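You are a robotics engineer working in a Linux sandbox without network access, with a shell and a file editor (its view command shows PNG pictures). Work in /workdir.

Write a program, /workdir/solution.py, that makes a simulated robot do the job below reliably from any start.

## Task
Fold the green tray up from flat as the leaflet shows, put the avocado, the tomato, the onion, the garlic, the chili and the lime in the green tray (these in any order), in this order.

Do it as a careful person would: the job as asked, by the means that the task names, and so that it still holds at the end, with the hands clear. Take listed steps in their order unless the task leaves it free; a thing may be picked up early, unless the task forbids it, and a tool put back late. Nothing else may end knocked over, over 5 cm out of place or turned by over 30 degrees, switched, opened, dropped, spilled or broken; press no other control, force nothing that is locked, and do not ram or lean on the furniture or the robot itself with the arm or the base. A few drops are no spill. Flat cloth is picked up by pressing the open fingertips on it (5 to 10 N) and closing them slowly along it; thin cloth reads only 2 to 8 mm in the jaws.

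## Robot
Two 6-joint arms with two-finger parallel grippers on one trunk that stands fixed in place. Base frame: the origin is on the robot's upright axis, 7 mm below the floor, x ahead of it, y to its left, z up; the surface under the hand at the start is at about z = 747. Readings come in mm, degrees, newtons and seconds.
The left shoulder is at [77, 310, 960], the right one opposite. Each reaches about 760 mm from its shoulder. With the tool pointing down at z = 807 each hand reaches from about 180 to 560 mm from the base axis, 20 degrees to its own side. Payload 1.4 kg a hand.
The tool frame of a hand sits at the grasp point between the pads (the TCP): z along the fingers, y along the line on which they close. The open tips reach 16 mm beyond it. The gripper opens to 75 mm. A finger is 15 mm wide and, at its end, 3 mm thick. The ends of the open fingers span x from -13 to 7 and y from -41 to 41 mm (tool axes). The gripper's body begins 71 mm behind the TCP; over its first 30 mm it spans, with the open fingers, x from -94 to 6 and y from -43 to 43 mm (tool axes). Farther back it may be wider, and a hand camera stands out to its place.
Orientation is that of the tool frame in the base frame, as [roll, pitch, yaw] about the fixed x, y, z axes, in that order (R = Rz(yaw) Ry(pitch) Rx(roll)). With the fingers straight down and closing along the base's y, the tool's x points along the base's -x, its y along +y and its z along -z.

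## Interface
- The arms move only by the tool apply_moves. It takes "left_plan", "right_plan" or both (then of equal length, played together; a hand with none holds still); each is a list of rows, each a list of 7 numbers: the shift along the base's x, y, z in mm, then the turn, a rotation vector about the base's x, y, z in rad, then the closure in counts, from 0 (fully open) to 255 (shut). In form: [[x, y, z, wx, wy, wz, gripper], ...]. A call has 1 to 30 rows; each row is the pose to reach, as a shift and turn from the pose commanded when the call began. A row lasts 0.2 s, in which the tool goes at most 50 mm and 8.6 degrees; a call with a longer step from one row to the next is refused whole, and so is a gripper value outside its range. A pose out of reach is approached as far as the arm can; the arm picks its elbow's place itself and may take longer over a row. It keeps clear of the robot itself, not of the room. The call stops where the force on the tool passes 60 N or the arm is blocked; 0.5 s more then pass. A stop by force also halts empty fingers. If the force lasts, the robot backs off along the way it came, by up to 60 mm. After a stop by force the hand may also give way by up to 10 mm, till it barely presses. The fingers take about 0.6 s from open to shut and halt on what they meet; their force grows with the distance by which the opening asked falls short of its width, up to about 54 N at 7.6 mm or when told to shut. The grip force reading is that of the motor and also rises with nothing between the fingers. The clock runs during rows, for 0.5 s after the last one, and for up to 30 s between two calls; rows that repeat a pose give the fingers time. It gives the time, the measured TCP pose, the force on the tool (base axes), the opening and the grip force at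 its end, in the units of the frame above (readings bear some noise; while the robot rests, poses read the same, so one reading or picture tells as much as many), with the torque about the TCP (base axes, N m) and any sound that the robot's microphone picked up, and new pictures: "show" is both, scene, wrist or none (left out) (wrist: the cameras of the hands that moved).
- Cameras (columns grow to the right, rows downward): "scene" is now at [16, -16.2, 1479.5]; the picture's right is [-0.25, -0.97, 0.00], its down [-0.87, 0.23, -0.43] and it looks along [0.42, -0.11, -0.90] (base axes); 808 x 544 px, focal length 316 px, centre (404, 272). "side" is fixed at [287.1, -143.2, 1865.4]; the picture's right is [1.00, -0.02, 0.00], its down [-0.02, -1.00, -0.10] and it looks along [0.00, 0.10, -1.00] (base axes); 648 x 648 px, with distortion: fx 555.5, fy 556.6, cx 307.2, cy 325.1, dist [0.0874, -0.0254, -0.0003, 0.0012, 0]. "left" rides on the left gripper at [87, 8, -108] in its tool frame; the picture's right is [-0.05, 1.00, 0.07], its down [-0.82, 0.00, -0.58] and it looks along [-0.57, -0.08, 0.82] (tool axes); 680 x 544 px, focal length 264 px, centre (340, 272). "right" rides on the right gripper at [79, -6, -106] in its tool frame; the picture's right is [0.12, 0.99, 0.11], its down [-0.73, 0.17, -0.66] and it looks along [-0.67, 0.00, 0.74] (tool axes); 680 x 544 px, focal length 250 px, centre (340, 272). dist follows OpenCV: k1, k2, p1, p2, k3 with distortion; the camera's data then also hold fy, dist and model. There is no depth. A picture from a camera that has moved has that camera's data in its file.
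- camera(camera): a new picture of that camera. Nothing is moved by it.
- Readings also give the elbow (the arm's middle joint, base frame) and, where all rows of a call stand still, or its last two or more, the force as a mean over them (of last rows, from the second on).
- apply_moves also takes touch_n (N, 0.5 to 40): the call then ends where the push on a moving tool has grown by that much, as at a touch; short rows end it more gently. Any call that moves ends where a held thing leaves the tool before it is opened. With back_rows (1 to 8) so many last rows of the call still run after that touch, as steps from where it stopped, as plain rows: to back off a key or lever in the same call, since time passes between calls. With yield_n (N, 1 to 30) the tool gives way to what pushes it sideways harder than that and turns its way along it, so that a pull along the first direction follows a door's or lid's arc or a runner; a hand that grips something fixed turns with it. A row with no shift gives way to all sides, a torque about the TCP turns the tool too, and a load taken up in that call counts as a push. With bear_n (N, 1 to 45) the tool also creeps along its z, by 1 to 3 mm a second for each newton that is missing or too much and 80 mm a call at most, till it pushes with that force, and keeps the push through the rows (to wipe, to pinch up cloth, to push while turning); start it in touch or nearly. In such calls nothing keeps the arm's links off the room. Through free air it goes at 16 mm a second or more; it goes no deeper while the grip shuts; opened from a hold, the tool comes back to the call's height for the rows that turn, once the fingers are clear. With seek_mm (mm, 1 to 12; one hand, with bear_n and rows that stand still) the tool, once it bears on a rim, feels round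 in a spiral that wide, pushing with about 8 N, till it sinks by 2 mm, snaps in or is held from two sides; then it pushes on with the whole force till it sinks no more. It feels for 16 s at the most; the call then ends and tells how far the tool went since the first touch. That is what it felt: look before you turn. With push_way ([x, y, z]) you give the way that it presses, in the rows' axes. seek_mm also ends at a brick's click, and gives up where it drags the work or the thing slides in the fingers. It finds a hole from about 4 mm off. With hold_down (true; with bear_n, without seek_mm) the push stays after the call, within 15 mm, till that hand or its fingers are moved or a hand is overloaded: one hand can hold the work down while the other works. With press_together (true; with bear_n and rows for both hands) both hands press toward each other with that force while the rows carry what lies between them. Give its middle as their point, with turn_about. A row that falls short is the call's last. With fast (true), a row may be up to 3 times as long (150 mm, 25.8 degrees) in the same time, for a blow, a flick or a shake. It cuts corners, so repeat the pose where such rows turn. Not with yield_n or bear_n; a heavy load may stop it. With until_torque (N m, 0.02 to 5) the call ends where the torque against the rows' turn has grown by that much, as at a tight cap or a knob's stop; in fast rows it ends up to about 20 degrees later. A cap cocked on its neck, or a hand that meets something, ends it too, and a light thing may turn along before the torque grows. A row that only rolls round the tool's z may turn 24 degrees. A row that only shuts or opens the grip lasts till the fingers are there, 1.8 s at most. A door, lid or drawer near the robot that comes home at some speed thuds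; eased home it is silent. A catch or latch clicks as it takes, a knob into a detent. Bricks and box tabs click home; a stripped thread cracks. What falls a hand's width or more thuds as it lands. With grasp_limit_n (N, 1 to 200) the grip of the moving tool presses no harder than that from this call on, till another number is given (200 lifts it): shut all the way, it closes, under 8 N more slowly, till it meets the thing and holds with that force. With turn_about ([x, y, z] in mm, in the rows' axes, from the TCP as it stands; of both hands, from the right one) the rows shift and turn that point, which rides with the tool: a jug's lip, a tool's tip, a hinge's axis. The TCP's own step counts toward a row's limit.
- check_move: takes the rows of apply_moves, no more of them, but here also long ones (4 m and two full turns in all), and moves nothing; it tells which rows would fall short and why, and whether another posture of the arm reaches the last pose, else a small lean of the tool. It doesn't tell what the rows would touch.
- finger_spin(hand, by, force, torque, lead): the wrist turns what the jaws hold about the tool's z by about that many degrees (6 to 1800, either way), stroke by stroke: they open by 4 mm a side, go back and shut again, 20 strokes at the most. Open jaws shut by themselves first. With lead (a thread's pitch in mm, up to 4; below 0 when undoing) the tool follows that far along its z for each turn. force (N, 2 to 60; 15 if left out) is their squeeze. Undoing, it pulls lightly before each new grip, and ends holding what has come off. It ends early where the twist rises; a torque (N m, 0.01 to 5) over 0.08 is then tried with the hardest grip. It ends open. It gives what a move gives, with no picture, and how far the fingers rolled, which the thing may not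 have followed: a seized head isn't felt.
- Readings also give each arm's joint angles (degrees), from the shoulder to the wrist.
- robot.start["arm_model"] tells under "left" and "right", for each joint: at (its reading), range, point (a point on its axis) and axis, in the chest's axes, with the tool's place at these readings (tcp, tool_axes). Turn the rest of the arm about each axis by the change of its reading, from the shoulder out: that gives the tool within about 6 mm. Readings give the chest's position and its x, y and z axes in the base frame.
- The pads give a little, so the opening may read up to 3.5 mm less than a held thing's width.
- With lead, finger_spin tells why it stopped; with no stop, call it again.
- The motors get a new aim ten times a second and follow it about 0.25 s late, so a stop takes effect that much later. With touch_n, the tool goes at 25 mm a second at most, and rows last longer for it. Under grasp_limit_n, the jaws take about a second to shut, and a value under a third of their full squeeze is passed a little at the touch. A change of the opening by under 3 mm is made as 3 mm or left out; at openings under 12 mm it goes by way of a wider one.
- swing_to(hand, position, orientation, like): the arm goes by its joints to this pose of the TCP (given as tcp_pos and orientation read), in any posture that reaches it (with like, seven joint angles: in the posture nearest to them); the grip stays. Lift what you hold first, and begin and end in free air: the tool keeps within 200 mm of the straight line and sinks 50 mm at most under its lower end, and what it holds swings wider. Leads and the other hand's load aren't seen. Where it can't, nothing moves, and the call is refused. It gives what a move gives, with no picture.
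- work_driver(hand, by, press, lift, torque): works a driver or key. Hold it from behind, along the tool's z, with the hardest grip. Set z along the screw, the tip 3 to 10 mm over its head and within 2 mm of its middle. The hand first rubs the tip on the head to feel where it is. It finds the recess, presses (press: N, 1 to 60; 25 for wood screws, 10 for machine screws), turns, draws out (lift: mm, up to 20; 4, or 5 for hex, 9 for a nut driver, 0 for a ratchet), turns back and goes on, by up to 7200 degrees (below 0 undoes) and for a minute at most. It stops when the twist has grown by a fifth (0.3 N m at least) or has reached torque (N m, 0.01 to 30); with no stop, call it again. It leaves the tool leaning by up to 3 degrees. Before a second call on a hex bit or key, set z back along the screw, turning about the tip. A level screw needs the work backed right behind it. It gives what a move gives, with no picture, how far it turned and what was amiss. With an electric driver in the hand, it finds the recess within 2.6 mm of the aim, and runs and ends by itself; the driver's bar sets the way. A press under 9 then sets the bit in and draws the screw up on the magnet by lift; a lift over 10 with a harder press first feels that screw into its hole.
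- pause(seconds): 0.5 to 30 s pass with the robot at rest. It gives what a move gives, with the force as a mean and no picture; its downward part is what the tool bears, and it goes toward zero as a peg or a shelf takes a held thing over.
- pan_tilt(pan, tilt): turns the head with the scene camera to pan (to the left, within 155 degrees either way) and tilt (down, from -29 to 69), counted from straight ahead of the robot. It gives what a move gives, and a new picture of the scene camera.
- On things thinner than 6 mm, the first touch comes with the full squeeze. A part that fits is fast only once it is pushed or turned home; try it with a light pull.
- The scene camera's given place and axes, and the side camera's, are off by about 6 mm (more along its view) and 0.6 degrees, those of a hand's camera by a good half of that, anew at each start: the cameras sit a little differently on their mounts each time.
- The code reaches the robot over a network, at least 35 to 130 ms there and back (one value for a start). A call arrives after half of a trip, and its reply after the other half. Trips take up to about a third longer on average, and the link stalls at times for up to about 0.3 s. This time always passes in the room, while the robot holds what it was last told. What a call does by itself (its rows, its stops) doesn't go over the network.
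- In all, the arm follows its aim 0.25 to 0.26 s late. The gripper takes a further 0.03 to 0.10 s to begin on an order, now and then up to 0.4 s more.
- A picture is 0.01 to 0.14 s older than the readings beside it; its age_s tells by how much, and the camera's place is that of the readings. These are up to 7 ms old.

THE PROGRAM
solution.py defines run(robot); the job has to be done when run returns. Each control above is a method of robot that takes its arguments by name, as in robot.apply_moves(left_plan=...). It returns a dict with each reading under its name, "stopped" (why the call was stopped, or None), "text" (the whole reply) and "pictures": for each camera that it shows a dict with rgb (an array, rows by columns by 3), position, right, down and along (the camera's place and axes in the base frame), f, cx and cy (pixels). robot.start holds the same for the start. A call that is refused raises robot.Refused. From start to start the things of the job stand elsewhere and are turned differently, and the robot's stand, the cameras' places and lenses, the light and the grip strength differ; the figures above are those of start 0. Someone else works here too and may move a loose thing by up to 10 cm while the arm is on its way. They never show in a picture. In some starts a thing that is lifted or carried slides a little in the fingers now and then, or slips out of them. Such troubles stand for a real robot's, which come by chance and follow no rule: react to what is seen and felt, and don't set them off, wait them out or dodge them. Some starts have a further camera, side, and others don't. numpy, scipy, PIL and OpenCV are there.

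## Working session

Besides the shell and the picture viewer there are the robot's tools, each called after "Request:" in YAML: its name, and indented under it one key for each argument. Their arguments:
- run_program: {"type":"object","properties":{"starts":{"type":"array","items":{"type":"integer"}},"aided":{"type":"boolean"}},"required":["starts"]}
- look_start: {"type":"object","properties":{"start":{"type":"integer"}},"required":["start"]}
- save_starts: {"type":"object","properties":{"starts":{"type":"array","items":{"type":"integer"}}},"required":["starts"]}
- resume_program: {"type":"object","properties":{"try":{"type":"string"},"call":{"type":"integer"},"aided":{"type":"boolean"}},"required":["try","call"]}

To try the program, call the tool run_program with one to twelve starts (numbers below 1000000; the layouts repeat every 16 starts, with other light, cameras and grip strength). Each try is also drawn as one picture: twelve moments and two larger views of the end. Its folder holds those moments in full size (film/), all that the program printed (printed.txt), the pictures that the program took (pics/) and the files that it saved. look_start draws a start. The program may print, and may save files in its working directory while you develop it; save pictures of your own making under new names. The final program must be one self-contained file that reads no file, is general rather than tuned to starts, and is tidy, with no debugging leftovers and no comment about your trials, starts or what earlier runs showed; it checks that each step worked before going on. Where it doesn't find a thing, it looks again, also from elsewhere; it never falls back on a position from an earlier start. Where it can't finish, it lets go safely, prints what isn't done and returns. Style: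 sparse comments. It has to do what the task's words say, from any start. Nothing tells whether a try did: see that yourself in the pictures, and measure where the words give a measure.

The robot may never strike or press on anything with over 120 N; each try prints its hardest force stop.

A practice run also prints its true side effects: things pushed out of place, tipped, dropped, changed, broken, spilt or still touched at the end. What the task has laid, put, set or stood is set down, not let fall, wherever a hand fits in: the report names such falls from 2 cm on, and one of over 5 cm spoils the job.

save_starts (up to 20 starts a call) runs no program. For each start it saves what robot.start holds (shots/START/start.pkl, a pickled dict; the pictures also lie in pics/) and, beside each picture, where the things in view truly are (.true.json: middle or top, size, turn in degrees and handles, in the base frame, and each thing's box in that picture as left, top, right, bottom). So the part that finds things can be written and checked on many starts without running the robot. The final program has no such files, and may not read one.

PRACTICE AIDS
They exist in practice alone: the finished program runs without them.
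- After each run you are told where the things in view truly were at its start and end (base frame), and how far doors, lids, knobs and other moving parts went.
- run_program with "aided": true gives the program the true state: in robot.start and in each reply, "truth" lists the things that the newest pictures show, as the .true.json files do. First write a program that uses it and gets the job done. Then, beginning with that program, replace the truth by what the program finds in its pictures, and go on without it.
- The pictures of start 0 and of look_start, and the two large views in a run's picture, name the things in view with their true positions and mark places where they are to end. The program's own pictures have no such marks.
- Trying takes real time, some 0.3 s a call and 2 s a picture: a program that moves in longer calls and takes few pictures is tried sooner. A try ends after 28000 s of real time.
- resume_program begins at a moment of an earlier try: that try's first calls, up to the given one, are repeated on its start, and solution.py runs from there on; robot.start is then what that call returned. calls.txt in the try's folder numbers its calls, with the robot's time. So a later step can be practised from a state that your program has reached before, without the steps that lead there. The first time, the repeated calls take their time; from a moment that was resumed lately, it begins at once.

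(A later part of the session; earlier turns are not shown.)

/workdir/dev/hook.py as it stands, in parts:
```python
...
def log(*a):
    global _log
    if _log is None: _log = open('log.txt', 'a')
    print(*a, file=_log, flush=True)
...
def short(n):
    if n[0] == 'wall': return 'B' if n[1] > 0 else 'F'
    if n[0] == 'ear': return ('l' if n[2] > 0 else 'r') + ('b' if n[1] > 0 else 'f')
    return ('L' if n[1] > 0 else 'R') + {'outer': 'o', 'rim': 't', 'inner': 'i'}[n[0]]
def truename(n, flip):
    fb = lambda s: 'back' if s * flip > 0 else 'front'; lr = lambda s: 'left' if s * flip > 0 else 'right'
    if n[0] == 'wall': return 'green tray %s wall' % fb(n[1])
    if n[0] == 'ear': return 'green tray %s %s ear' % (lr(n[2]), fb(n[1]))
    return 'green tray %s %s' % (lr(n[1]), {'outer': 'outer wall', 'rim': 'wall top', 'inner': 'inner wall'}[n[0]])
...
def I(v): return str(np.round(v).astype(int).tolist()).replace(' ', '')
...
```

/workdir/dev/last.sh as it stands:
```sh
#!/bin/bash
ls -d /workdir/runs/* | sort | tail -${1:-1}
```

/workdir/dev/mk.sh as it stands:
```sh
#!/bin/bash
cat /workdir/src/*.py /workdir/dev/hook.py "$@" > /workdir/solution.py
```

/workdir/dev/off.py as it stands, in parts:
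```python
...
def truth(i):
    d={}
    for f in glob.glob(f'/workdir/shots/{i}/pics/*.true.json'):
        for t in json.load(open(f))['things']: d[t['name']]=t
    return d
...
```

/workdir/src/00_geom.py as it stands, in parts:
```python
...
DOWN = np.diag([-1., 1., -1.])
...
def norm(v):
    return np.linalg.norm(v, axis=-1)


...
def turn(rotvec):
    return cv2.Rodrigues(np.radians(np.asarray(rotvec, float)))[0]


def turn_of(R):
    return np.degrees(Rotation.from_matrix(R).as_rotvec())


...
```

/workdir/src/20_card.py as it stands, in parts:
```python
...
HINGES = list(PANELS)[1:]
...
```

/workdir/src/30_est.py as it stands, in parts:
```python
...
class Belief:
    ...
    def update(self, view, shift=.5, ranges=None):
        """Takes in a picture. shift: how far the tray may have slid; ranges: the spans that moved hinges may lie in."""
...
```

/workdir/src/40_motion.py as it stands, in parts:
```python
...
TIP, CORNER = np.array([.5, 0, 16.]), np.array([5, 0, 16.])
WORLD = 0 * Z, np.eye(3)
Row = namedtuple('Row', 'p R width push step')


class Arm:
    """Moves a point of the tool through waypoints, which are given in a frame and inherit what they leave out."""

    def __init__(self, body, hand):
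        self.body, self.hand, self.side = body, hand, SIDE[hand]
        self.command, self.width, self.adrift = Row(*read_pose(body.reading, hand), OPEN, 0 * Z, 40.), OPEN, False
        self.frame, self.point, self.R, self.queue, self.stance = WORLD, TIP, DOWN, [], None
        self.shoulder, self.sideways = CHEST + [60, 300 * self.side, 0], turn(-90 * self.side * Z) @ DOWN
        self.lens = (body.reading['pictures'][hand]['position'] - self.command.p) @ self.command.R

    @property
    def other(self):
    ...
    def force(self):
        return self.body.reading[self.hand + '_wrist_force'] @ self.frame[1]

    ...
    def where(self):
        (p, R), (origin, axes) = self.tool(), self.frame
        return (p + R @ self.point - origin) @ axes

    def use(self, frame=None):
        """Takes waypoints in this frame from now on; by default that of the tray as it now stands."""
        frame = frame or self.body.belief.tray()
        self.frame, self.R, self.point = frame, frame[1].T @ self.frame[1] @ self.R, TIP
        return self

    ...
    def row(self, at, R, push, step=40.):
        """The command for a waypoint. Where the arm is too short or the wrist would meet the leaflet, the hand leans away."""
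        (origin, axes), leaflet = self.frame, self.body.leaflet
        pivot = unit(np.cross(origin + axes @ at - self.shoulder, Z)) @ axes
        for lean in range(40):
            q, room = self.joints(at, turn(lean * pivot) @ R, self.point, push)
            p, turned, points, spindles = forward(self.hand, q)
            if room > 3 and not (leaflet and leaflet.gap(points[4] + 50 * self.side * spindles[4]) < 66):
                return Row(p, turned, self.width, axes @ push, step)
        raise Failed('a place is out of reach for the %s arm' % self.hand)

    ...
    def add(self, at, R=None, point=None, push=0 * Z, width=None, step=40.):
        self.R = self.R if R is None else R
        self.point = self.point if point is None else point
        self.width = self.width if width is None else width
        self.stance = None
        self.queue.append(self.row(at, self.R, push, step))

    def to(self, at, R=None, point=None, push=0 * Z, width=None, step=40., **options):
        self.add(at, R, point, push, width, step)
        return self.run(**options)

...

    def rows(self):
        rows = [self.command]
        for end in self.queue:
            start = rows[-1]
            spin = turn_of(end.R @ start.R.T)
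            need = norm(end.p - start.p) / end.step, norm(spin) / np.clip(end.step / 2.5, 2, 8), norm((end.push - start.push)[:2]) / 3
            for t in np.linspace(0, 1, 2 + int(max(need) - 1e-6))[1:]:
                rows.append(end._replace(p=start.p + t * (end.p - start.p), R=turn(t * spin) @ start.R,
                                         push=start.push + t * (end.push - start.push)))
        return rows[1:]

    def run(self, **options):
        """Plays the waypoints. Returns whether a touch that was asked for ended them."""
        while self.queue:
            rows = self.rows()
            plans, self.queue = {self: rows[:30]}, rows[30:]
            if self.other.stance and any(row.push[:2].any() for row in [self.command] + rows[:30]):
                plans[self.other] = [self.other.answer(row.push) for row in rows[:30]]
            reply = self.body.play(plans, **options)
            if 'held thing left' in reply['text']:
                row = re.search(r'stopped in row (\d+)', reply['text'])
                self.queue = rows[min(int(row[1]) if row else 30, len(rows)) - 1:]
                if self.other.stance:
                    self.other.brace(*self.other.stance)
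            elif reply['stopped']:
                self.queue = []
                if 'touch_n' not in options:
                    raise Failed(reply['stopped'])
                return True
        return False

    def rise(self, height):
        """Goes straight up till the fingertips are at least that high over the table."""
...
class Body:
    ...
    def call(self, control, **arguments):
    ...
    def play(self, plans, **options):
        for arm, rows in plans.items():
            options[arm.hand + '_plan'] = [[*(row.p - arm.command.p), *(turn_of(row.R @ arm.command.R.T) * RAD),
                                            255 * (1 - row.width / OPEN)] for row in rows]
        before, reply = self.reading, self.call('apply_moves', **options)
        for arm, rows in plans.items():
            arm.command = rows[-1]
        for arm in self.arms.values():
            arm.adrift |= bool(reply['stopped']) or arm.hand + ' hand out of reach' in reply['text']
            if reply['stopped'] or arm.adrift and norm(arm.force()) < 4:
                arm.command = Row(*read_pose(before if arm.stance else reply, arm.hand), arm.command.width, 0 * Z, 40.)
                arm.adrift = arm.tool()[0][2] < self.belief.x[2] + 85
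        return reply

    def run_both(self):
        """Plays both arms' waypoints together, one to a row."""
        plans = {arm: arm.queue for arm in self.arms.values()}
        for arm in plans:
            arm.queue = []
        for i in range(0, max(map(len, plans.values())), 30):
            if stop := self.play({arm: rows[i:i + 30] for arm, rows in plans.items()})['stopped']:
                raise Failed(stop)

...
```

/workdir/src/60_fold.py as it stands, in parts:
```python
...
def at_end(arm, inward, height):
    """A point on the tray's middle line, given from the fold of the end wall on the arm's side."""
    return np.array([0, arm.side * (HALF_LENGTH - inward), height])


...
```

```bash
cd /workdir && cat src/50_scene.py src/20_card.py
```

```text
# ---------------------------------------------------------------- the table and the things on it

# Longest radius, half width, height over width; redness and blueness beside the card's, brightness beside the table's.
KINDS = {'garlic': (23, 23, .8, (.47, .24, .1)), 'avocado': (56, 28, .95, (.36, 0, -1.05)),
         'tomato': (27, 27, .78, (1.35, -.25, -1)), 'onion': (26, 26, 1, (1.04, .4, -1.15)),
         'lime': (27, 23, .96, (.29, -.7, 0)), 'chili': (47, 12, .85, (0, -.36, -.4))}
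TAPERED = {'avocado': (.6, 15), 'chili': (.45, 6)}  # length of the blunt end over that of the thin end; slope of the axis
DECK_HIDES = 210.  # up to this x the robot's own deck hides the table from the head
LEAFLET_UP = np.array([sin(30), 0, cos(30)])
LEAFLET = Solid([y * Y + v * LEAFLET_UP for y in (-214, 214) for v in (0, 306)] + box([190], (-214, 214), [0]))
LEAFLET_INK = np.array([y * Y + v * LEAFLET_UP for y, v in ((-128.5, 64), (25, 71), (155, 193))])


def disc(radius):
    return cv2.getStructuringElement(cv2.MORPH_ELLIPSE, (2 * int(radius) + 1,) * 2)


def blur(image, sigma):
    return cv2.GaussianBlur(image, (0, 0), sigma)


def unlikeness(colours):
    return np.stack([norm((colours - np.float32(kind[3])) * np.float32([1, .7, .4])) for kind in KINDS.values()], -1)


def search_tray(belief, view):
    """Finds the tray, as far as it is folded, anywhere in a picture of the head camera."""
    level, pitch = belief.x[2], 6
    xs, ys = np.arange(-60, 1000, pitch), np.arange(-750, 751, pitch)
    plane = np.reshape(box(xs, ys, [level]), (len(xs), len(ys), 3))
    red = sample(view.colour[..., 0], view.project(plane))
    card = np.percentile(red[40:-50, 60:-60], 8)
    green = (np.clip((card + .24 - red) / .1, -1, 1) * view.shows(plane)).astype(np.float32)
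    best = -np.inf, None
    for yaw in range(-90, 90, 2):
        shape = np.zeros((101, 101), np.uint8)
        for solid in panel_solids(pose_panels(belief.x[:3], turn(yaw * Z), belief.x[belief.FOLD])):
            flat = (view.on_level(view.project(solid.points), level) - belief.x[:3])[:, 1::-1] / pitch + 50
            cv2.fillConvexPoly(shape, cv2.convexHull(flat.round().astype(np.int32)), 1)
        pattern = 2 * shape.astype(np.float32) - cv2.dilate(shape, disc(5))
        _, score, _, (col, row) = cv2.minMaxLoc(cv2.matchTemplate(green, pattern, cv2.TM_CCORR))
        best = max(best, (score / abs(pattern).sum(), (xs[row + 50], ys[col + 50], yaw)))
    if best[0] > .4:
        belief.forget(belief.TRAY[[0, 1, 3]], [25, 25, 6], best[1])
    return best[0] > .4


def find_leaflet(view, level):
    """The leaflet's board, placed by its three dark green drawings."""
    ink = cv2.erode((view.colour[..., 0] < view.card[0] + .24).astype(np.uint8), disc(1))
    _, _, stats, centres = cv2.connectedComponentsWithStats(ink)
    areas = stats[:, cv2.CC_STAT_AREA] * (stats[:, cv2.CC_STAT_AREA] < 5000)
    triples = np.reshape(list(itertools.permutations(centres[areas >= max(60, np.sort(areas)[-12:][0])], 3)), (-1, 3, 2))
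    seen = view.on_level(triples, level + LEAFLET_INK[:, 2:]) @ [1, 1j, 0]
    drawn = LEAFLET_INK @ [1, 1j, 0]
    spin = np.exp(1j * np.angle(seen @ np.conj(drawn - drawn.mean())))
    feet = seen - spin[:, None] * drawn
    error = feet.std(1) + 100 * (spin.real < .3)
    if error.min(initial=np.inf) < 15:
        foot = feet[error.argmin()].mean()
        return LEAFLET.placed(np.array([foot.real, foot.imag, level]), turn(np.angle(spin[error.argmin()], deg=True) * Z))


def find_table_edge(belief, view):
    """The table's near edge as a direction into the table and a distance along that."""
    origin, card = belief.x[:3], view.cover(panel_solids(belief.panels()), 12).astype(np.float32)
    along, edges = np.arange(-400, 401, 10.), [(.06, X, DECK_HIDES)]
    for yaw in np.arange(-35, 35.1, .5):
        inward, sideways, _ = turn(yaw * Z).T
        points = origin - np.arange(90, 300, 2.)[:, None, None] * inward + along[:, None] * sideways
        uv = view.project(points)
        colours, plain = sample(view.colour, uv), ((sample(card, uv) == 0) & (points[..., 0] > DECK_HIDES))[2:-2]
        steps = np.sort(np.where(plain, norm(colours[4:] - colours[:-4]), 9), axis=1)
        step = steps[np.arange(len(steps)), plain.sum(1) // 4] * (plain.sum(1) > 25)
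        edges.append((step.max(), inward, points[2 + step.argmax(), 0] @ inward))
    return max(edges, key=lambda e: e[0])[1:]


class Thing:
    """A vegetable, taken as two half ellipsoids that meet where it is widest."""

    def __init__(self, name, centre, axes, radii, doubt=0.):
        self.name, self.centre, self.axes, self.radii, self.doubt = name, centre, axes, radii, doubt
        self.blunt = radii * [TAPERED.get(name, [1])[0], 1, 1]
        self.middle = centre + axes @ (radii - self.blunt) / 2

    def placed(self, p, R):
        return Thing(self.name, p + R @ self.centre, R @ self.axes, self.radii)

    def seen_from(self, p, R):
        return self.placed(-p @ R, R.T)

    def radii_towards(self, local):
        return np.where(local[..., :1] < 0, self.blunt, self.radii)

    def extent(self, direction):
        local = direction @ self.axes
        return norm(local * self.radii_towards(local))

    def surface(self):
        return self.centre + BALL * self.radii_towards(BALL) @ self.axes.T

    def gap(self, points):
        local = (points - self.centre) @ self.axes
        return norm(local) * (1 - 1 / (norm(local / self.radii_towards(local)) + 1e-9))

    def graze(self, eye, rays):
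        """By how much each ray misses the surface."""
        start, way, misses = (eye - self.centre) @ self.axes, rays @ self.axes, []
        for radii in (self.radii, self.blunt):
            nearest = start - way * (way @ (start / radii ** 2) / norm(way / radii) ** 2)[:, None]
            scaled = nearest / self.radii_towards(nearest)
            misses.append((norm(scaled) - 1) / norm(unit(scaled) / self.radii_towards(nearest)))
        return np.min(misses, axis=0)


def fit_thing(view, name, outline, middle, level, spread, surveyed):
    """Fits a kind of thing to an outline. spread: how unsure the table's level is; surveyed: the thing as the head saw it."""
    (a, b, ratio, _), slope = KINDS[name], turn(TAPERED.get(name, (1, 0))[1] * Y)
    rays, at = view.rays(outline), view.on_level(middle, level + b * ratio)
    spread = np.hypot(spread, max(norm(at - view.eye) - 130, 0) / 16) if view.name in HANDS else .5
    yaw = np.angle((((view.on_level(outline, at[2]) - at) @ [1, 1j, 0]) ** 2).sum(), deg=True) / 2

    def thing(shape):
        radii = np.exp(shape[[3, 4, 4]] + shape[6] * Z) * [a, b, b * ratio]
        return Thing(name, np.array([*shape[:2], level + spread * shape[5] + radii[2]]), turn(shape[2] * Z) @ slope, radii)

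    def misfit(shape):
        guess, usual = thing(shape), (*shape[3:] * [14, 14, 1, 20], 25 * (shape[3] - shape[4]), sin(shape[2] - yaw) / 2)
        shift = (guess.middle - surveyed.middle)[:2] / 6 if surveyed and norm(at - surveyed.middle) < 45 else (0, 0)
        return np.r_[np.arcsinh(guess.graze(view.eye, rays) * norm(at - view.eye) / norm(guess.centre - view.eye) / 1.5), usual, shift]

    fits = [least_squares(misfit, [*at[:2], start, .02, 0, 0, 0], x_scale=[1, 1, 5, .03, .03, .3, .03], max_nfev=30, ftol=1e-4)
            for start in (yaw, yaw + 180)[:1 + (name in TAPERED)]]
    fit = min(fits, key=lambda f: f.cost)
    found = thing(fit.x)
    found.doubt = np.mean(abs(fit.fun[:len(rays)])) / 2 + 2 * abs(fit.x[3:5]).sum()
    return found


def in_tray(belief, points, margin=0):
    origin, axes = belief.tray()
    return (abs((points - origin) @ axes)[..., :2] < INSIDE - margin).all(-1)


class Tabletop:
    """A picture, prepared for finding vegetables on the table and in the folded tray."""

    def __init__(self, view, belief, leaflet):
        self.view, self.level = view, belief.x[2]
        uv = np.stack(np.meshgrid(*map(np.arange, view.size)), -1)
        card, self.hidden = view.cover(panel_solids(belief.panels()), 3), view.cover(view.robot + [leaflet] * bool(leaflet), 5)
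        self.colour = view.colour - np.float32([*view.card[:2], 0])
        self.grain = 3 if view.name in HANDS else 1
        table = self.table_colour(view.on_level(uv[::4, ::4], self.level) - belief.x[:3], ~(card | self.hidden)[::4, ::4])
        tray = in_tray(belief, view.on_level(uv, self.level + WALL), 3) & belief.finished
        change = np.where(tray[..., None], self.colour * np.float32([1, 1, 0]), self.colour - table)
        self.hidden |= card & ~tray
        self.colour = np.maximum(self.colour - table * np.float32(Z), np.float32([-9, -.8, -1.3]))
        detail = blur(abs(blur(view.colour[..., 2], .4 * self.grain) - blur(view.colour[..., 2], 1 + .5 * self.grain)), self.grain)
        rough = (detail > .004 + 2.2 * np.median(detail[~self.hidden])) & ~tray
        self.bare = (norm(blur(change, 1) * [1, 1, .15]) < .12) & ~rough
        self.bold = norm(change * [1, 1, .3]) > .21
        unlike = unlikeness(blur(self.colour, self.grain))
        pale = (blur(change @ np.float32([0, 1.4, .6]), .8) > .07) & (change[..., 2] > -.5)
        pale = np.where(tray, self.bold & (unlike.argmin(-1) == 0), pale)
        bluish = blur(change @ np.float32([-.8, 1, 0]), .6 + .4 * self.grain) * ~tray
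        ribbed = cv2.erode(cv2.dilate((rough & ~self.hidden).astype(np.uint8), disc(2 * self.grain)), disc(3 * self.grain + 1)) > 0
        self.faint = [pale, bluish > .04, bluish > .1, ribbed]
        self.masks = [self.bold] + [self.bold & (unlike[..., 1:].argmin(-1) == k) & ~(pale & tray) for k in range(5)]

    def table_colour(self, spots, plain):
        """The colour that the bare table would have at each pixel."""
        small = self.colour[::4, ::4]
        plain = plain & (abs(spots[..., 0] - 150) < 450) & (abs(spots[..., 1]) < 800)
        sure = plain & (abs(spots[..., 0] - 180) < 280) & (abs(spots[..., 1]) < 520)
        table = usual = np.median(small[sure] if sure.sum() > 300 else small.reshape(-1, 3), axis=0)
        for tolerance, span in ((.1, 4), (.06, 2.5)):
            weights = (plain & (norm((small - table) * [1, 1, .35]) < tolerance)).astype(np.float32)[..., None]
            sums = blur(np.dstack([(small - usual) * weights, weights]), span * (1 + self.grain))
            table = usual + sums[..., :3] / (sums[..., 3:] + .01)
        return cv2.resize(table, tuple(self.view.size))

    def outlines(self):
        """The outlines of whatever stands out, both whole and split by colour, with their areas and possible kinds."""
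        for mask, whole, kinds in [(m, m, ['garlic']) for m in self.faint] + [(m, self.bold, KINDS) for m in self.masks]:
            core = (mask & ~self.hidden).astype(np.uint8)
            core = cv2.morphologyEx(cv2.morphologyEx(core, cv2.MORPH_CLOSE, disc(self.grain)), cv2.MORPH_OPEN, disc(self.grain))
            core |= cv2.dilate(core, disc(2)) & whole & ~self.hidden
            for contour in cv2.findContours(core, cv2.RETR_LIST, cv2.CHAIN_APPROX_NONE)[0]:
                if (area := -cv2.contourArea(contour, oriented=True)) > 15:
                    yield contour[::max(1, len(contour) // 50), 0], area, kinds

    def candidates(self, level, spread, surveyed):
        view = self.view
        for outline, area, kinds in self.outlines():
            middle, outward = outline.mean(0), unit(np.roll(outline, 2, 0) - np.roll(outline, -2, 0))[:, ::-1] * [1, -1]
            at = view.on_level(middle, self.level + 20)
            scale = view.f / ((at - view.eye) @ view.axes[:, 2])
            if not (0 < scale < 4 and 200 < area / scale ** 2 < 12000 and 175 < at[0] < 950 and abs(at[1]) < 700):
                continue
            beside, ring = (tuple(np.clip(outline + r * outward + .5, 0, view.size - 1).astype(int).T[::-1]) for r in (2.5, 4 + 12 * scale))
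            step = norm((sample(view.colour, outline + 2 * outward) - sample(view.colour, outline - 3 * outward)) * [1, 1, .3])
            sharp = view.inside(outline) & ~self.hidden[beside] & ~self.bold[beside] & (step > .55 * np.median(step))
            bare = (self.bare[ring] & ~self.hidden[ring]).sum() / max((~self.hidden[ring]).sum(), 1)
            unlike = unlikeness(np.median(sample(self.colour, (outline + middle) / 2), axis=0))
            shading = np.ptp(np.percentile(sample(view.colour[..., 2], .6 * outline + .4 * middle), (15, 85)))
            for name, amiss in zip(kinds, unlike):
                if sharp.mean() > .3 and bare > .3 and shading > .02 and amiss < min(unlike.min() + .6, 1):
                    thing = fit_thing(view, name, (outline + .3 * outward)[sharp], middle, level, spread, surveyed.get(name))
                    filled = area / cv2.contourArea(cv2.convexHull(view.project(thing.surface()).astype(np.float32)))
                    thing.doubt += 1 - bare + .5 * (1 - sharp.mean()) + 1.5 * amiss + max(3 - shading / .02, 0) + max(1.5 - 2.5 * filled, 0)
                    yield thing


def identify(body, view, level=None):
    """The vegetables in a picture, by name. Of two likely ones, that nearer to where it was last seen counts."""
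    belief, found, close_up = body.belief, {}, view.name in HANDS
    candidates = list(Tabletop(view, belief, body.leaflet).candidates(level or belief.x[2], 1 if level else 4, body.surveyed))
    for thing in candidates:
        thing.doubt += 3 * (thing.name not in body.lifted and in_tray(belief, thing.centre))
        if last := body.things.get(thing.name):
            away = norm(thing.middle - last.middle)
            thing.doubt += min(away / 150, 1.2 if close_up or thing.name in body.packed else .3) + 3 * (close_up and away > 150)
        thing.doubt += sum(norm(thing.centre - spot) < 40 for spot in body.empty_spots)
    for thing in sorted(candidates, key=lambda t: t.doubt):
        if thing.doubt < 2.8 and all(min(other.gap(thing.centre), thing.gap(other.centre)) > 2 for other in found.values()):
            found.setdefault(thing.name, thing)
    return found


def head_views(body):
    """Turns the head to ever other views of the table, with the arms out of the way."""
    body.park()
    for pan, tilt, reach in ((0, 62, None), (25, 55, (230, 620)), (-25, 55, (420, 650))):
        for arm in body.arms.values() if reach else ():
            arm.use(WORLD).to([reach[0], reach[1] * arm.side, body.belief.x[2] + 230], DOWN)
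        body.call('pan_tilt', pan=pan, tilt=tilt)
        yield body.view('scene')


def sight_tray(belief, view):
    return belief.update(view, 3) or search_tray(belief, view) and belief.update(view)


def find_tray(body):
    for view in head_views(body):
        if search_tray(body.belief, view) and body.belief.update(view):
            return
    raise Failed('the tray was not found')


def survey(body):
    """Finds the tray, the leaflet, the table's edge and the vegetables."""
    belief, found, body.surveyed = body.belief, {}, {}
    for view in head_views(body):
        sight_tray(belief, view)
        body.leaflet = find_leaflet(view, belief.x[2]) or body.leaflet
        body.table_edge = body.table_edge or find_table_edge(belief, view)
        found.update({n: thing for n, thing in identify(body, view).items() if n not in found or thing.doubt < found[n].doubt})
        if body.leaflet and all(n in body.packed or n in found and found[n].doubt < 2 for n in KINDS):
            break
    for name, thing in found.items():
        if in_tray(belief, thing.centre):
            body.packed[name] = thing.seen_from(*belief.tray())
        else:
            body.packed.pop(name, None)
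    body.things, body.surveyed = {**{n: thing.placed(*belief.tray()) for n, thing in body.packed.items()}, **found}, found


# ---------------------------------------------------------------- the card
# Tray frame: x towards the back wall, y along the tray to the left, z up from the table.

CARD = 3.
HALF_WIDTH, HALF_LENGTH, EAR_ROOT, WALL, RIM, INNER = 86.5, 133.3, 130., 53.3, 6.8, 50.2
FLAP = WALL + RIM + INNER
SLOT = np.array([46.3, 126.5, 0])
INSIDE = np.array([HALF_WIDTH, HALF_LENGTH - RIM]) - CARD / 2


class Panel:
    """A stiff part of the blank, given flat, with samples along its edges (which run anticlockwise)."""

    def __init__(self, parent, pivot, axis, corners, cuts, mirror):
        self.parent, self.pivot, self.axis = parent, np.array([*np.multiply(pivot, mirror), CARD / 2]), axis
        self.solid = Solid([(*np.multiply(c, mirror), z) for c in corners for z in (0, CARD)])
        rows = []
        for line, flips in cuts:
            for a, b in zip(np.array(line, float), line[1:]):
                d = unit(b - a)
                for t in np.linspace(0, 1, max(5, round(norm(b - a) / 3)) + 1)[1:-1]:
                    rows += [[*(a + t * (b - a)) * m, CARD / 2, d[1] * m[0], -d[0] * m[1], 0] for m in np.multiply(flips, mirror)]
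        self.points, self.normals = np.hsplit(np.reshape(rows, (-1, 6)), 2)


def make_panels():
    once, both_x, both_y = [(1, 1)], [(1, 1), (-1, 1)], [(1, 1), (1, -1)]
    edge, top, rim, end = HALF_WIDTH + WALL, HALF_LENGTH + WALL, HALF_LENGTH + WALL + RIM, HALF_LENGTH + FLAP
    slot = [(28.2, 123.8), (28.2, 129.1), (64.3, 129.1), (64.3, 123.8), (28.2, 123.8)]
    ear = [(138, EAR_ROOT), (133.7, 188), (122.2, 211.6), (94, 211.6), (90.7, 207), (90.7, EAR_ROOT)]

    def strip(x0, y0, x1, y1):
        return [(-x0, y0), (x0, y0), (x1, y1), (-x1, y1)]

    panels = {'floor': Panel(None, (0, 0), Z, strip(HALF_WIDTH, -HALF_LENGTH, HALF_WIDTH, HALF_LENGTH),
                             [(slot, both_x + [(1, -1), (-1, -1)])], (1, 1))}
    for s in (1, -1):
        wall = [(x, y) for x in (HALF_WIDTH, edge) for y in (-EAR_ROOT, EAR_ROOT)]
        panels['wall', s] = Panel('floor', (HALF_WIDTH, 0), -s * Y, wall,
                                  [([(edge, 0), (edge, EAR_ROOT)], both_y), ([(85, EAR_ROOT), (85, 0)], both_y)], (s, 1))
        for t in (1, -1):
            panels['ear', s, t] = Panel(('wall', s), (0, EAR_ROOT), t * X, ear, [(ear, once)], (s, t))
        panels['outer', s] = Panel('floor', (0, HALF_LENGTH), s * X, strip(88, HALF_LENGTH, 88, top),
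                                   [([(88.3, HALF_LENGTH + 4), (88.3, top)], both_x), ([(0, 132), (80, 132)], both_x)], (1, s))
        panels['rim', s] = Panel(('outer', s), (0, top), s * X, strip(84.5, top, 84.5, rim),
                                 [([(0, top - 1.5), (80, top - 1.5)], both_x)], (1, s))
        panels['inner', s] = Panel(('rim', s), (0, rim), s * X, strip(84.5, rim, 81.5, end),
                                   [([(84, rim), (81.1, end), (65, end)], both_x), ([(28, end), (0, end)], both_x)], (1, s))
    return panels


PANELS = make_panels()
HINGES = list(PANELS)[1:]


def ancestry(name):
    return [] if name == 'floor' else [name] + ancestry(PANELS[name].parent)


def pose_panels(origin, axes, angles):
    poses = {'floor': (origin, axes)}
    for name, angle in zip(HINGES, angles):
        panel = PANELS[name]
        p, R = poses[panel.parent]
        folded = R @ turn(angle * panel.axis)
        poses[name] = p + (R - folded) @ panel.pivot, folded
    return poses


def edge_samples(poses, names):
    """Points on the edges, their outward directions, their panels' normals and which hinges carry them."""
    parts = [(PANELS[n].points @ poses[n][1].T + poses[n][0], PANELS[n].normals @ poses[n][1].T,
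              np.tile(poses[n][1][:, 2], (len(PANELS[n].points), 1)),
              np.tile([h in ancestry(n) for h in HINGES], (len(PANELS[n].points), 1))) for n in names]
    return [np.vstack(column) for column in zip(*parts)]


def panel_solids(poses, names=PANELS):
    return [PANELS[n].solid.placed(*poses[n]) for n in names]
```

```bash
cd /workdir && cat src/55_slide.py; cat dev/e49.py dev/e45.py dev/e48.py dev/brief.sh dev/mv.sh; ls runs | tail -30
```

```text
# ---------------------------------------------------------------- laying the blank ready

def calibrate(body, arm):
    """Looks at the flat blank from several postures, which shows how far the arm's readings are off."""
    belief, s = body.belief, arm.side
    for along, height, yaw, lean in ((90, 110, 0, (0, 0)), (20, 70, 0, (-15, -20)), (130, 70, 20, (15, 15)), (0, 70, 50, (-25, 0)),
                                     (110, 80, 90, (15, -10)), (20, 60, 90, (0, 25)), (60, 40, 90, (-20, 0))):
        origin, axes = belief.tray()
        at = origin + axes @ [np.clip(370 - origin[0], -85, 0), s * along, height]
        R = turn([s * lean[0], lean[1], 0]) @ turn(-s * yaw * Z) @ DOWN
        for _ in range(8):
            if arm.use(WORLD).joints(at, R)[1] > 6:
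                arm.to(at, R, width=0)
                belief.sight_fingertips(body.look(arm.hand, .05))
                break
            at = at + 25 * unit([160 - at[0], 300 * s - at[1], 0]) + 4 * Z
    arm.park()


def plan_slide(body):
    """A way (rows of x, y, yaw) past the other things to where both arms can fold the blank."""
    pitch, half = np.array([8, 10, 2.5]), np.array([20, 20, 24])
    poses = body.belief.x[[0, 1, 3]] + (np.stack(np.indices(2 * half + 1), -1) - half) * pitch
    middle, spin = poses @ [1, 1j, 0], np.exp(1j * poses[..., 2] * RAD)

    def placed(x, y):
        at = middle + spin * (x + 1j * y)
        return np.stack([at.real, at.imag, np.full(at.shape, body.belief.x[2])], -1)

    def overlap(point, radius, areas):
        at = (point @ [1, 1j, 0] - middle) / spin
        beyond = [np.stack([abs(at.real) - x, abs(at.imag) - y], -1) for x, y in areas]
        return np.maximum(radius - np.min([norm(np.maximum(b, 0)) + np.minimum(b.max(-1), 0) for b in beyond], axis=0), 0)

    blank, work = ((140, 212), (88, 246)), ((144, 216), (92, 250), (30, 276), (168, 110))
    toll, crowding = np.zeros(middle.shape), []
    for thing in body.things.values():
        ends = [thing.centre + (thing.extent(way) - thing.radii[1]) * way for way in (thing.axes[:, 0], -thing.axes[:, 0])]
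        toll += np.max([overlap(end, thing.radii[1] + 8, blank) for end in ends], axis=0) ** 2 / 20
        crowding.append(np.max([overlap(end, thing.radii[1] + 12, work) for end in ends], axis=0))
    if body.leaflet:
        foot = np.linspace(*body.leaflet.points[[0, 2]], 18)
        toll += np.max([overlap(point, 25, blank) for point in foot], axis=0) ** 2 / 4
    inward, edge = body.table_edge
    overhang = np.max([edge - placed(-HALF_WIDTH, y) @ inward for y in (-100, 100)], axis=0)
    wall, ear, floor = ([norm((placed(x, s * y) - [60, 300 * s, 0])[..., :2]) for s in (1, -1)]
                        for x, y in ((140, 90), (120, 193), (45, 115)))
    if body.stage == 'far wall':
        faults = [overhang - 28, np.min(wall, axis=0) - 462, 2 * (348 - poses[..., 0])]
    else:
        faults = [overhang + 10, np.max(ear, axis=0) - 485, np.max(floor, axis=0) - 485, 2 * (384 - poses[..., 0]), *crowding]
    faults += [1.5 * (abs(poses[..., 2]) - 3), poses[..., 0] - 400]
    steps = norm(np.stack(np.indices((3, 3, 3)), -1) - 1) * 4
    cost = np.full(toll.shape, 1e9)
    cost[tuple(half)] = 0
    for _ in range(40):
        cost = np.minimum(cost, grey_erosion(cost, structure=-steps, mode='nearest') + toll)
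    total = cost + toll + sum(np.maximum(fault, 0) ** 2 for fault in faults)
    cells = [np.add(np.unravel_index(total[1:-1, 1:-1, 1:-1].argmin(), 2 * half - 1), 1)]
    cost = np.pad(cost, 1, constant_values=np.inf)
    while (cells[-1] != half).any():
        around = cost[tuple(slice(i, i + 3) for i in cells[-1])] + np.where(steps, steps, np.inf)
        cells.append(cells[-1] + np.unravel_index(around.argmin(), around.shape) - 1)
    return np.array([poses[tuple(cell)] for cell in cells[::-1]])


def feel_for_slot(arm, at, across):
    """Taps beside a slot, then to and fro over it till the fingertip sinks deeper."""
    levels = []
    for shift in (-9, 0, -2, 2, -4, 4):
        spot = at + shift * across
        arm.to(spot + 9 * Z, step=8)
        arm.to(spot + (spot - arm.where()) @ across * across, push=-4 * Z, step=3)
        levels.append(arm.where()[2])
        if levels[0] - levels[-1] > 1.5:
            return
        arm.add(spot + 6 * Z, step=8)
    arm.to(at, push=-4 * Z, step=3)


def slide_blank(body, way, press=4):
    """Slides the blank with a fingertip of each hand in a slot, or on its floor once the slots are built over."""
    belief, tracks, frame = body.belief, {}, body.belief.tray()
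    way = uniform_filter1d(np.pad(np.repeat(way, 3, axis=0), ((4, 4), (0, 0)), 'edge'), 9, axis=0)

    def posture(arm, at, yaw):
        pitch = max(np.clip((at[0] - 290) / 3, 0, 16), (norm((at - arm.shoulder)[:2]) - 435) / 4)
        return turn(yaw * Z) @ turn(10 * arm.side * X) @ turn(-pitch * Y) @ DOWN

    for s, arm in body.arms.items():
        flat = max(belief.angle('outer', s), belief.angle('ear', 1, s), belief.angle('ear', -1, s)) < 8
        spots = [SLOT * [sx, s, 0] for sx in (-1, 1) if sx < 0 or belief.angle('wall', 1) < 15] if flat else [(-15, 90 * s, 0)]
        choices = [(spot, np.array([[x, y, belief.x[2]] + turn(yaw * Z) @ spot for x, y, yaw in way])) for spot in spots]
        spot, track = min(choices, key=lambda c: max(abs(norm((c[1] - arm.shoulder)[:, :2]) - 350).max(), 420 - c[1][:, 0].min()))
        arm.rise(100)
        fingertip = CORNER - flat * s * (OPEN + 3) / 2 * Y
        arm.to(track[0] + 100 * Z, posture(arm, track[0], way[0, 2]), fingertip, width=flat * OPEN, grasp_limit_n=200)
        arm.to(track[0] + 62 * Z)
        if not body.look(arm.hand, 3).fits or strayed(belief, frame):
            return
        origin, axes = belief.tray()
        backlash = flat * np.clip((track - track[0]) * X / 2, -9, 9)
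        tracks[arm] = origin + axes @ spot + track - track[0] + backlash
        if flat:
            feel_for_slot(arm, tracks[arm][0], s * axes[:, 1])
        else:
            arm.to(tracks[arm][0], push=-press * Z, step=6)
    for arm, track in tracks.items():
        for last, at, yaw in zip(track, track[1:], way[1:, 2]):
            hold = 2 * arm.side * turn(yaw * Z)[:, 1] - press * Z
            arm.add(at, posture(arm, at, yaw), push=hold + .6 * press * (at - last) / max(norm(at - last), 2.5))
        for share in np.linspace(1, 0, 10):  # the wrists lag under the drag and catch up as the press eases
            arm.add(at, push=share * hold)
        for height in (.5, 1, 1.5, 2, 3, 4, 6, 10, 30, 65, 100):
            arm.add(at + height * Z)
    body.run_both()
    belief.x[[0, 1, 3]] = way[-1]
    if not all([body.look('left', 20).fits, body.look('right', 2).fits]):
        find_tray(body)


def lay_ready(body):
    lag = 0
    for _ in range(4):
        survey(body)
        way = plan_slide(body)
        if len(way) <= 2:
            break
        way += np.linspace(0, np.clip(way[-1] - way[0], -lag, lag), len(way))
        slide_blank(body, way)
        lag = np.minimum(abs(way[-1] - body.belief.x[[0, 1, 3]]) * .6, [10, 10, 4])
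    body.workplace = body.belief.tray()


SRC,AT='100_start109',280
def angles(body,tag=''):
    now={}
    for c in ('left','right','scene'): body.call('camera',camera=c); now.update(body.now)
    flip=-1 if body.truth['green tray']['yaw']>0 else 1
    log(tag,*[short(n)+'%.0f'%now[truename(n,flip)]['now'] for n in HINGES if truename(n,flip) in now])
def run(robot):
    body=Body(robot); angles(body)
SRC,AT='090_start5',428
def run(robot):
    body=Body(robot); body.belief.finished=True
    try: pack(body)
    except Failed as e: log('FAILED',e)
    body.let_go()
SRC,AT='097_start36',161
def run(robot):
    body=Body(robot); persist(tuck_ears,body,body.arms[1])
#!/bin/bash
# counts of steps and anything unusual
for r in $(/workdir/dev/last.sh $1); do echo -n "== $(basename $r) "; for k in plan raise_wall crease_wall fold_ear start_flap close_end; do echo -n "${k:0:2}$(grep -c " $k " $r/log.txt) "; done
grep -v "survey\|plan\|~\|: touch$\|raise_wall\|crease_wall\|fold_ear\|start_flap\|close_end\|hold_down\|tuck_ears\|heard: click\(, click\)*$" $r/log.txt | sed 's/  */ /g; s/^#[0-9]* pick \(.\)[a-z]* w/\1/; s/\.0 \[/[/; s/; the commanded pose.*//; s/ (the readings are.*//; s/ (1 is at the shoulder)//' | cut -c1-130 | head -${2:-30} | tr '\n' ';'; echo; done
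#!/bin/bash
# mv.sh RUN from to
awk -v a=$2 -v b=$3 '{n=substr($1,2)+0} n>=a&&n<=b' /workdir/runs/$1*/moves.txt | sed 's/  */ /g; s/\[ /[/g' | cut -c1-70
096_start47
097_start3
097_start33
097_start36
097_start37
097_start38
097_start39
097_start40
097_start44
098_start36
099_start100
099_start101
099_start102
099_start103
099_start104
099_start105
099_start106
099_start107
099_start108
099_start109
099_start110
099_start111
100_start100
100_start101
100_start102
100_start108
100_start109
100_start110
101_start102
102_start109
```

```bash
cd /workdir && diff -r src src_097 && echo same; for r in 100_start109 100_start101 100_start100; do echo == $r; grep "roll_over" runs/$r/moves.txt | sed 's/  */ /g; s/\[ /[/g' | awk '$3=="l"' | head -24 | cut -c1-60; done
```

```text
same
== 100_start109
#277 roll_over l [1 257 115] w0.0 g41 [-2 1 1]
#278 roll_over l [3 147 75] w0.0 g41 [-1 3 0]
#279 roll_over l [5 93 62] w63.8 g0 [3 -2 7]
#280 roll_over l [2 94 58] w63.8 g0 [1 3 13]
#281 roll_over l [3 93 57] w51.5 g0 [2 3 21]
#294 roll_over l [0 256 114] w0.0 g44 [2 0 0]
#295 roll_over l [4 143 76] w0.0 g44 [-2 1 0]
#296 roll_over l [2 90 60] w63.4 g1 [-3 1 4]
#297 roll_over l [4 88 55] w63.4 g1 [0 0 8]
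#298 roll_over l [2 91 42] w52.5 g1 [-1 0 3]
#299 roll_over l [3 98 34] w37.1 g5 [-1 0 3]
#300 roll_over l [2 106 30] w26.6 g2 [1 0 2]
#302 roll_over l [3 105 29] w26.6 g2 [2 -1 7]
#303 roll_over l [1 101 22] w32.6 g1 [1 0 5]
#304 roll_over l [1 102 12] w32.6 g1 [-1 1 3]
#336 roll_over l [-2 87 1] w0.0 g44 [-1 2 26]
#337 roll_over l [-1 86 2] w0.0 g44 [0 0 27]
== 100_start101
#265 roll_over l [0 257 117] w0.0 g37 [1 0 1]
#266 roll_over l [0 149 75] w0.0 g37 [3 0 -1]
#267 roll_over l [2 97 64] w63.3 g0 [1 0 9]
#268 roll_over l [1 98 58] w63.3 g0 [1 3 14]
#269 roll_over l [2 98 54] w51.8 g0 [2 4 24]
#284 roll_over l [0 256 115] w0.0 g26 [-2 0 0]
#285 roll_over l [1 146 75] w0.0 g26 [-1 0 -1]
#286 roll_over l [2 91 61] w64.1 g1 [0 0 5]
#287 roll_over l [2 91 51] w64.1 g0 [0 0 4]
#288 roll_over l [1 91 44] w52.1 g0 [-1 1 6]
#289 roll_over l [2 98 36] w36.1 g0 [1 0 6]
#290 roll_over l [3 104 30] w28.3 g2 [2 -1 7]
#291 roll_over l [0 101 22] w32.5 g0 [0 -1 3]
#292 roll_over l [1 100 13] w32.5 g0 [0 0 6]
#324 roll_over l [-2 85 2] w0.0 g39 [0 1 24]
#325 roll_over l [-2 85 1] w0.0 g40 [0 0 26]
== 100_start100
#306 roll_over l [2 256 115] w0.0 g41 [-1 0 0]
#307 roll_over l [3 145 76] w0.0 g41 [-2 2 1]
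#308 roll_over l [2 96 63] w63.9 g0 [-1 1 5]
#309 roll_over l [2 95 54] w63.8 g0 [1 1 8]
#310 roll_over l [3 96 44] w51.8 g0 [2 0 6]
#311 roll_over l [1 99 36] w35.7 g0 [-2 1 6]
#312 roll_over l [2 106 30] w27.9 g1 [-1 0 6]
#313 roll_over l [2 100 23] w33.0 g1 [0 -2 5]
#314 roll_over l [2 100 13] w33.1 g1 [1 0 5]
#346 roll_over l [-2 85 2] w0.0 g43 [-1 1 26]
#347 roll_over l [-1 86 1] w0.0 g44 [0 0 27]
```

```bash
cd /workdir && python - <<'E'
import re
def sub(f, a, b):
    s = open(f).read(); assert s.count(a) == 1, (f, a, s.count(a)); open(f, 'w').write(s.replace(a, b))
m = 'src/40_motion.py'
sub(m, '''Row = namedtuple('Row', 'p R width push step')

''', '''Row = namedtuple('Row', 'p R width push step')


def rows_needed(start, end):
    return 1 + int(max(norm(end.p - start.p) / end.step, norm(turn_of(end.R @ start.R.T)) / np.clip(end.step / 2.5, 2, 8),
                       norm((end.push - start.push)[:2]) / 3) - 1e-4)


def rows_between(start, end, count=None):
    spin = turn_of(end.R @ start.R.T)
    return [end._replace(p=start.p + t * (end.p - start.p), R=turn(t * spin) @ start.R, push=start.push + t * (end.push - start.push))
            for t in np.linspace(0, 1, 1 + (count or rows_needed(start, end)))[1:]]

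''')
sub(m, '''Where the arm is too short or the wrist would meet the leaflet, the hand leans away."""''', '''Where a joint would be at its end or the wrist would meet the leaflet, the hand leans."""''')
sub(m, "for lean in range(40):", "for lean in sorted(range(-20, 40), key=abs):")
sub(m, '''    def rows(self):
        rows = [self.command]
        for end in self.queue:
            start = rows[-1]
            spin = turn_of(end.R @ start.R.T)
            need = norm(end.p - start.p) / end.step, norm(spin) / np.clip(end.step / 2.5, 2, 8), norm((end.push - start.push)[:2]) / 3
            for t in np.linspace(0, 1, 2 + int(max(need) - 1e-6))[1:]:
                rows.append(end._replace(p=start.p + t * (end.p - start.p), R=turn(t * spin) @ start.R,
                                         push=start.push + t * (end.push - start.push)))
        return rows[1:]

''', '')
sub(m, "            rows = self.rows()\n", "            rows = [row for leg in zip([self.command] + self.queue, self.queue) for row in rows_between(*leg)]\n")
sub(m, '''        for arm, rows in plans.items():
            options[arm.hand + '_plan']''', '''        for arm, rows in plans.items():
            if lead_in := rows_between(arm.command, rows[0])[:-1]:
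                self.play({arm: lead_in})
        for arm, rows in plans.items():
            options[arm.hand + '_plan']''')
sub(m, '''        """Plays both arms' waypoints together, one to a row."""
        plans = {arm: arm.queue for arm in self.arms.values()}
        for arm in plans:
            arm.queue = []
        for i in range(0, max(map(len, plans.values())), 30):
''', '''        """Plays both arms' waypoints in step."""
        plans = {arm: [arm.command] for arm in self.arms.values()}
        while all(arm.queue for arm in plans):
            legs = [(rows[-1], arm.queue.pop(0)) for arm, rows in plans.items()]
            count = max(rows_needed(*leg) for leg in legs)
            for rows, leg in zip(plans.values(), legs):
                rows += rows_between(*leg, count)
        for i in range(1, max(map(len, plans.values())), 30):
''')
E
cat > dev/e50.py <<'E'
SRC,AT='100_start109',276
def angles(body,tag=''):
    now={}
    for c in ('left','scene'): body.call('camera',camera=c); now.update(body.now)
    flip=-1 if body.truth['green tray']['yaw']>0 else 1
    a=body.arms[1]
    log(tag,I(a.where()),I(a.force()),*[short(n)+'%.0f'%now[truename(n,flip)]['now'] for n in HINGES if truename(n,flip) in now and short(n)[0] not in 'rR'])
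def run(robot):
    body=Body(robot); arm=body.arms[1]
    def sweep(inward, height, width, ahead, up):
        arm.add(at_end(arm, inward, height), DOWN, TIP - arm.side * (width / 2 + 1.5) * Y, up * Z - arm.side * ahead * Y, width, 6)
    angles(body)
    arm.rise(110)
    arm.use().to(at_end(arm, -124, 115), DOWN, width=0, grasp_limit_n=200)
    arm.add(at_end(arm, -126, 25), step=20)
    for w in ((-120, 6, 0, 0, 0), (-108, 6, 0, 2, 0), (-99, 27, 0, 3, 1), (-87, 46, 0, 4, 1), (-72, 63, 0, 4, 1), (-54, 75, 0, 4, 1), (-26, 79, 0, 4, 0)): sweep(*w)
    arm.run(); angles(body,'#%d'%body.n)
    for w in ((0, 82, 0, 4, 0), (20, 80, 30, 4, 0), (34, 72, 58, 3, -2),(38, 60, 64, 0,-4), (38, 50, 63, 0,-4),(38,68,64,0,-2),(38,60,64,-2,-4),(36,50,63,-2,-4),(34,42,52,-1,-4)):
        sweep(*w); arm.run(); angles(body,'#%d %s'%(body.n,w))
E
dev/mk.sh dev/e50.py
```

```text
(no output)
```

Request:
resume_program:
  try: "100_start109"
  call: 276
  aided: true

```text
start 109: the program ran to its end; ended at 522 s after 34 calls; force stops 0; side effects: kit tray is still touched; kit tray left inner is still touched; picture: runs/103_start109/film.png
truly, at the start (base frame, mm): green tray middle [356.0, -64.0, 733.0], turned -75.0 degrees; avocado middle [565.0, 387.0, 757.0], turned -79.0 degrees; green tray inside top [360.0, -63.0, 735.0], turned -75.0 degrees; tomato middle [612.0, -229.0, 752.0], turned -96.0 degrees; onion middle [676.0, -391.0, 757.0], turned -106.0 degrees; garlic middle [535.0, -364.0, 753.0], turned -22.0 degrees; chili middle [292.0, 532.0, 741.0], turned 180.0 degrees; lime middle [435.0, 381.0, 755.0], turned -15.0 degrees; green tray left inner wall middle [299.0, 148.0, 733.0], turned to 0.0 degrees (shut 90.0, open 0.0); green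 tray left wall top middle [307.0, 119.0, 733.0], turned to 0.0 degrees (shut 90.0, open 0.0); green tray left outer wall middle [314.0, 90.0, 733.0], turned to 0.0 degrees (shut 90.0, open 0.0); green tray left front ear middle [204.0, 70.0, 733.0], turned to 0.0 degrees (shut 90.0, open 0.0); green tray left back ear middle [420.0, 128.0, 733.0], turned to 0.0 degrees (shut 90.0, open 0.0); green tray right inner wall middle [413.0, -276.0, 733.0], turned to 0.0 degrees (shut 90.0, open 0.0); green tray right front ear middle [292.0, -257.0, 733.0], turned to 0.0 degrees (shut 90.0, open 0.0); green tray right wall top middle [405.0, -248.0, 733.0], turned to 0.0 degrees (shut 90.0, open 0.0)
truly, at the end (base frame, mm): green tray middle [371.0, -95.0, 733.0], turned -85.0 degrees; avocado middle [565.0, 387.0, 757.0], turned -79.0 degrees; green tray inside top [375.0, -95.0, 735.0], turned -85.0 degrees; tomato middle [612.0, -229.0, 752.0], turned -96.0 degrees; onion middle [676.0, -391.0, 757.0], turned -106.0 degrees; garlic middle [535.0, -364.0, 753.0], turned -22.0 degrees; chili middle [292.0, 532.0, 741.0], turned 180.0 degrees; lime middle [435.0, 381.0, 755.0], turned -15.0 degrees; green tray left wall top middle [360.0, 36.0, 786.0], turned to 96.5 degrees (shut 90.0, open 0.0); green tray left inner wall middle [362.0, 9.0, 775.0], turned to 18.9 degrees (shut 90.0, open 0.0); green tray left outer wall middle [359.0, 38.0, 760.0], turned to 88.0 degrees (shut 90.0, open 0.0); green tray left back ear middle [409.0, 38.0, 761.0], turned to 90.3 degrees (shut 90.0, open 0.0); green tray left front ear middle [311.0, 30.0, 761.0], turned to 90.2 degrees (shut 90.0, open 0.0); green tray right back ear middle [433.0, -225.0, 761.0], turned to 83.1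 degrees (shut 90.0, open 0.0); green tray right outer wall middle [385.0, -252.0, 745.0], turned to 26.6 degrees (shut 90.0, open 0.0); green tray right front ear middle [334.0, -235.0, 761.0], turned to 81.2 degrees (shut 90.0, open 0.0)
truly, parts that move: green tray left inner wall turns from 90 (shut) to 0 (open) degrees: 0 at the start, 0 to 21.1 on the way, 18.9 at the end; green tray left wall top turns from 90 (shut) to 0 (open) degrees: 0 at the start, 0 to 96.5 on the way, 96.5 at the end; green tray left outer wall turns from 90 (shut) to 0 (open) degrees: 0 at the start, 0 to 94.7 on the way, 88 at the end; green tray left front ear turns from 90 (shut) to 0 (open) degrees: 0 at the start, -17.7 to 151.1 on the way, 90.2 at the end; green tray left back ear turns from 90 (shut) to 0 (open) degrees: 0 at the start, -12.7 to 158.1 on the way, 90.3 at the end; green tray right inner wall turns from 90 (shut) to 0 (open) degrees: 0 at the start, 0 to 8.8 on the way, 1.4 at the end; green tray right front ear turns from 90 (shut) to 0 (open) degrees: 0 at the start, -17.7 to 155.8 on the way, 81.2 at the end; green tray right wall top turns from 90 (shut) to 0 (open) degrees: 0 at the start, 0 to 10 on the way, 1.3 at the end
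```

```bash
cd /workdir && cat $(dev/last.sh 1)/log.txt
```

```text
 [-1,168,110] [-1,0,0] lb82 Lo28 Lt1 Li1 lf79
#281 [2,147,81] [-3,4,2] lb87 Lo77 Lt8 Li7 lf86
#284 (0, 82, 0, 4, 0) [2,125,82] [-3,4,0] lb91 Lo91 Lt6 Li5 lf91
#287 (20, 80, 30, 4, 0) [1,115,80] [-1,7,-1] lb120 Lo94 Lt14 Li11 lf108
#290 (34, 72, 58, 3, -2) [1,100,73] [-2,5,2] lb130 Lo95 Lt38 Li13 lf114
#293 (38, 60, 64, 0, -4) [2,95,60] [-1,1,4] lb106 Lo92 Lt64 Li13 lf105
#296 (38, 50, 63, 0, -4) [3,94,59] [2,2,14] lb105 Lo92 Lt64 Li21 lf105
#299 (38, 68, 64, 0, -2) [2,97,65] [1,1,1] lb95 Lo91 Lt58 Li14 lf95
#302 (38, 60, 64, -2, -4) [1,99,59] [-2,1,5] lb94 Lo89 Lt67 Li18 lf94
#305 (36, 50, 63, -2, -4) [3,100,50] [1,-1,5] lb93 Lo89 Lt80 Li20 lf93
#308 (34, 42, 52, -1, -4) [2,101,43] [0,1,5] lb90 Lo88 Lt96 Li19 lf90
```

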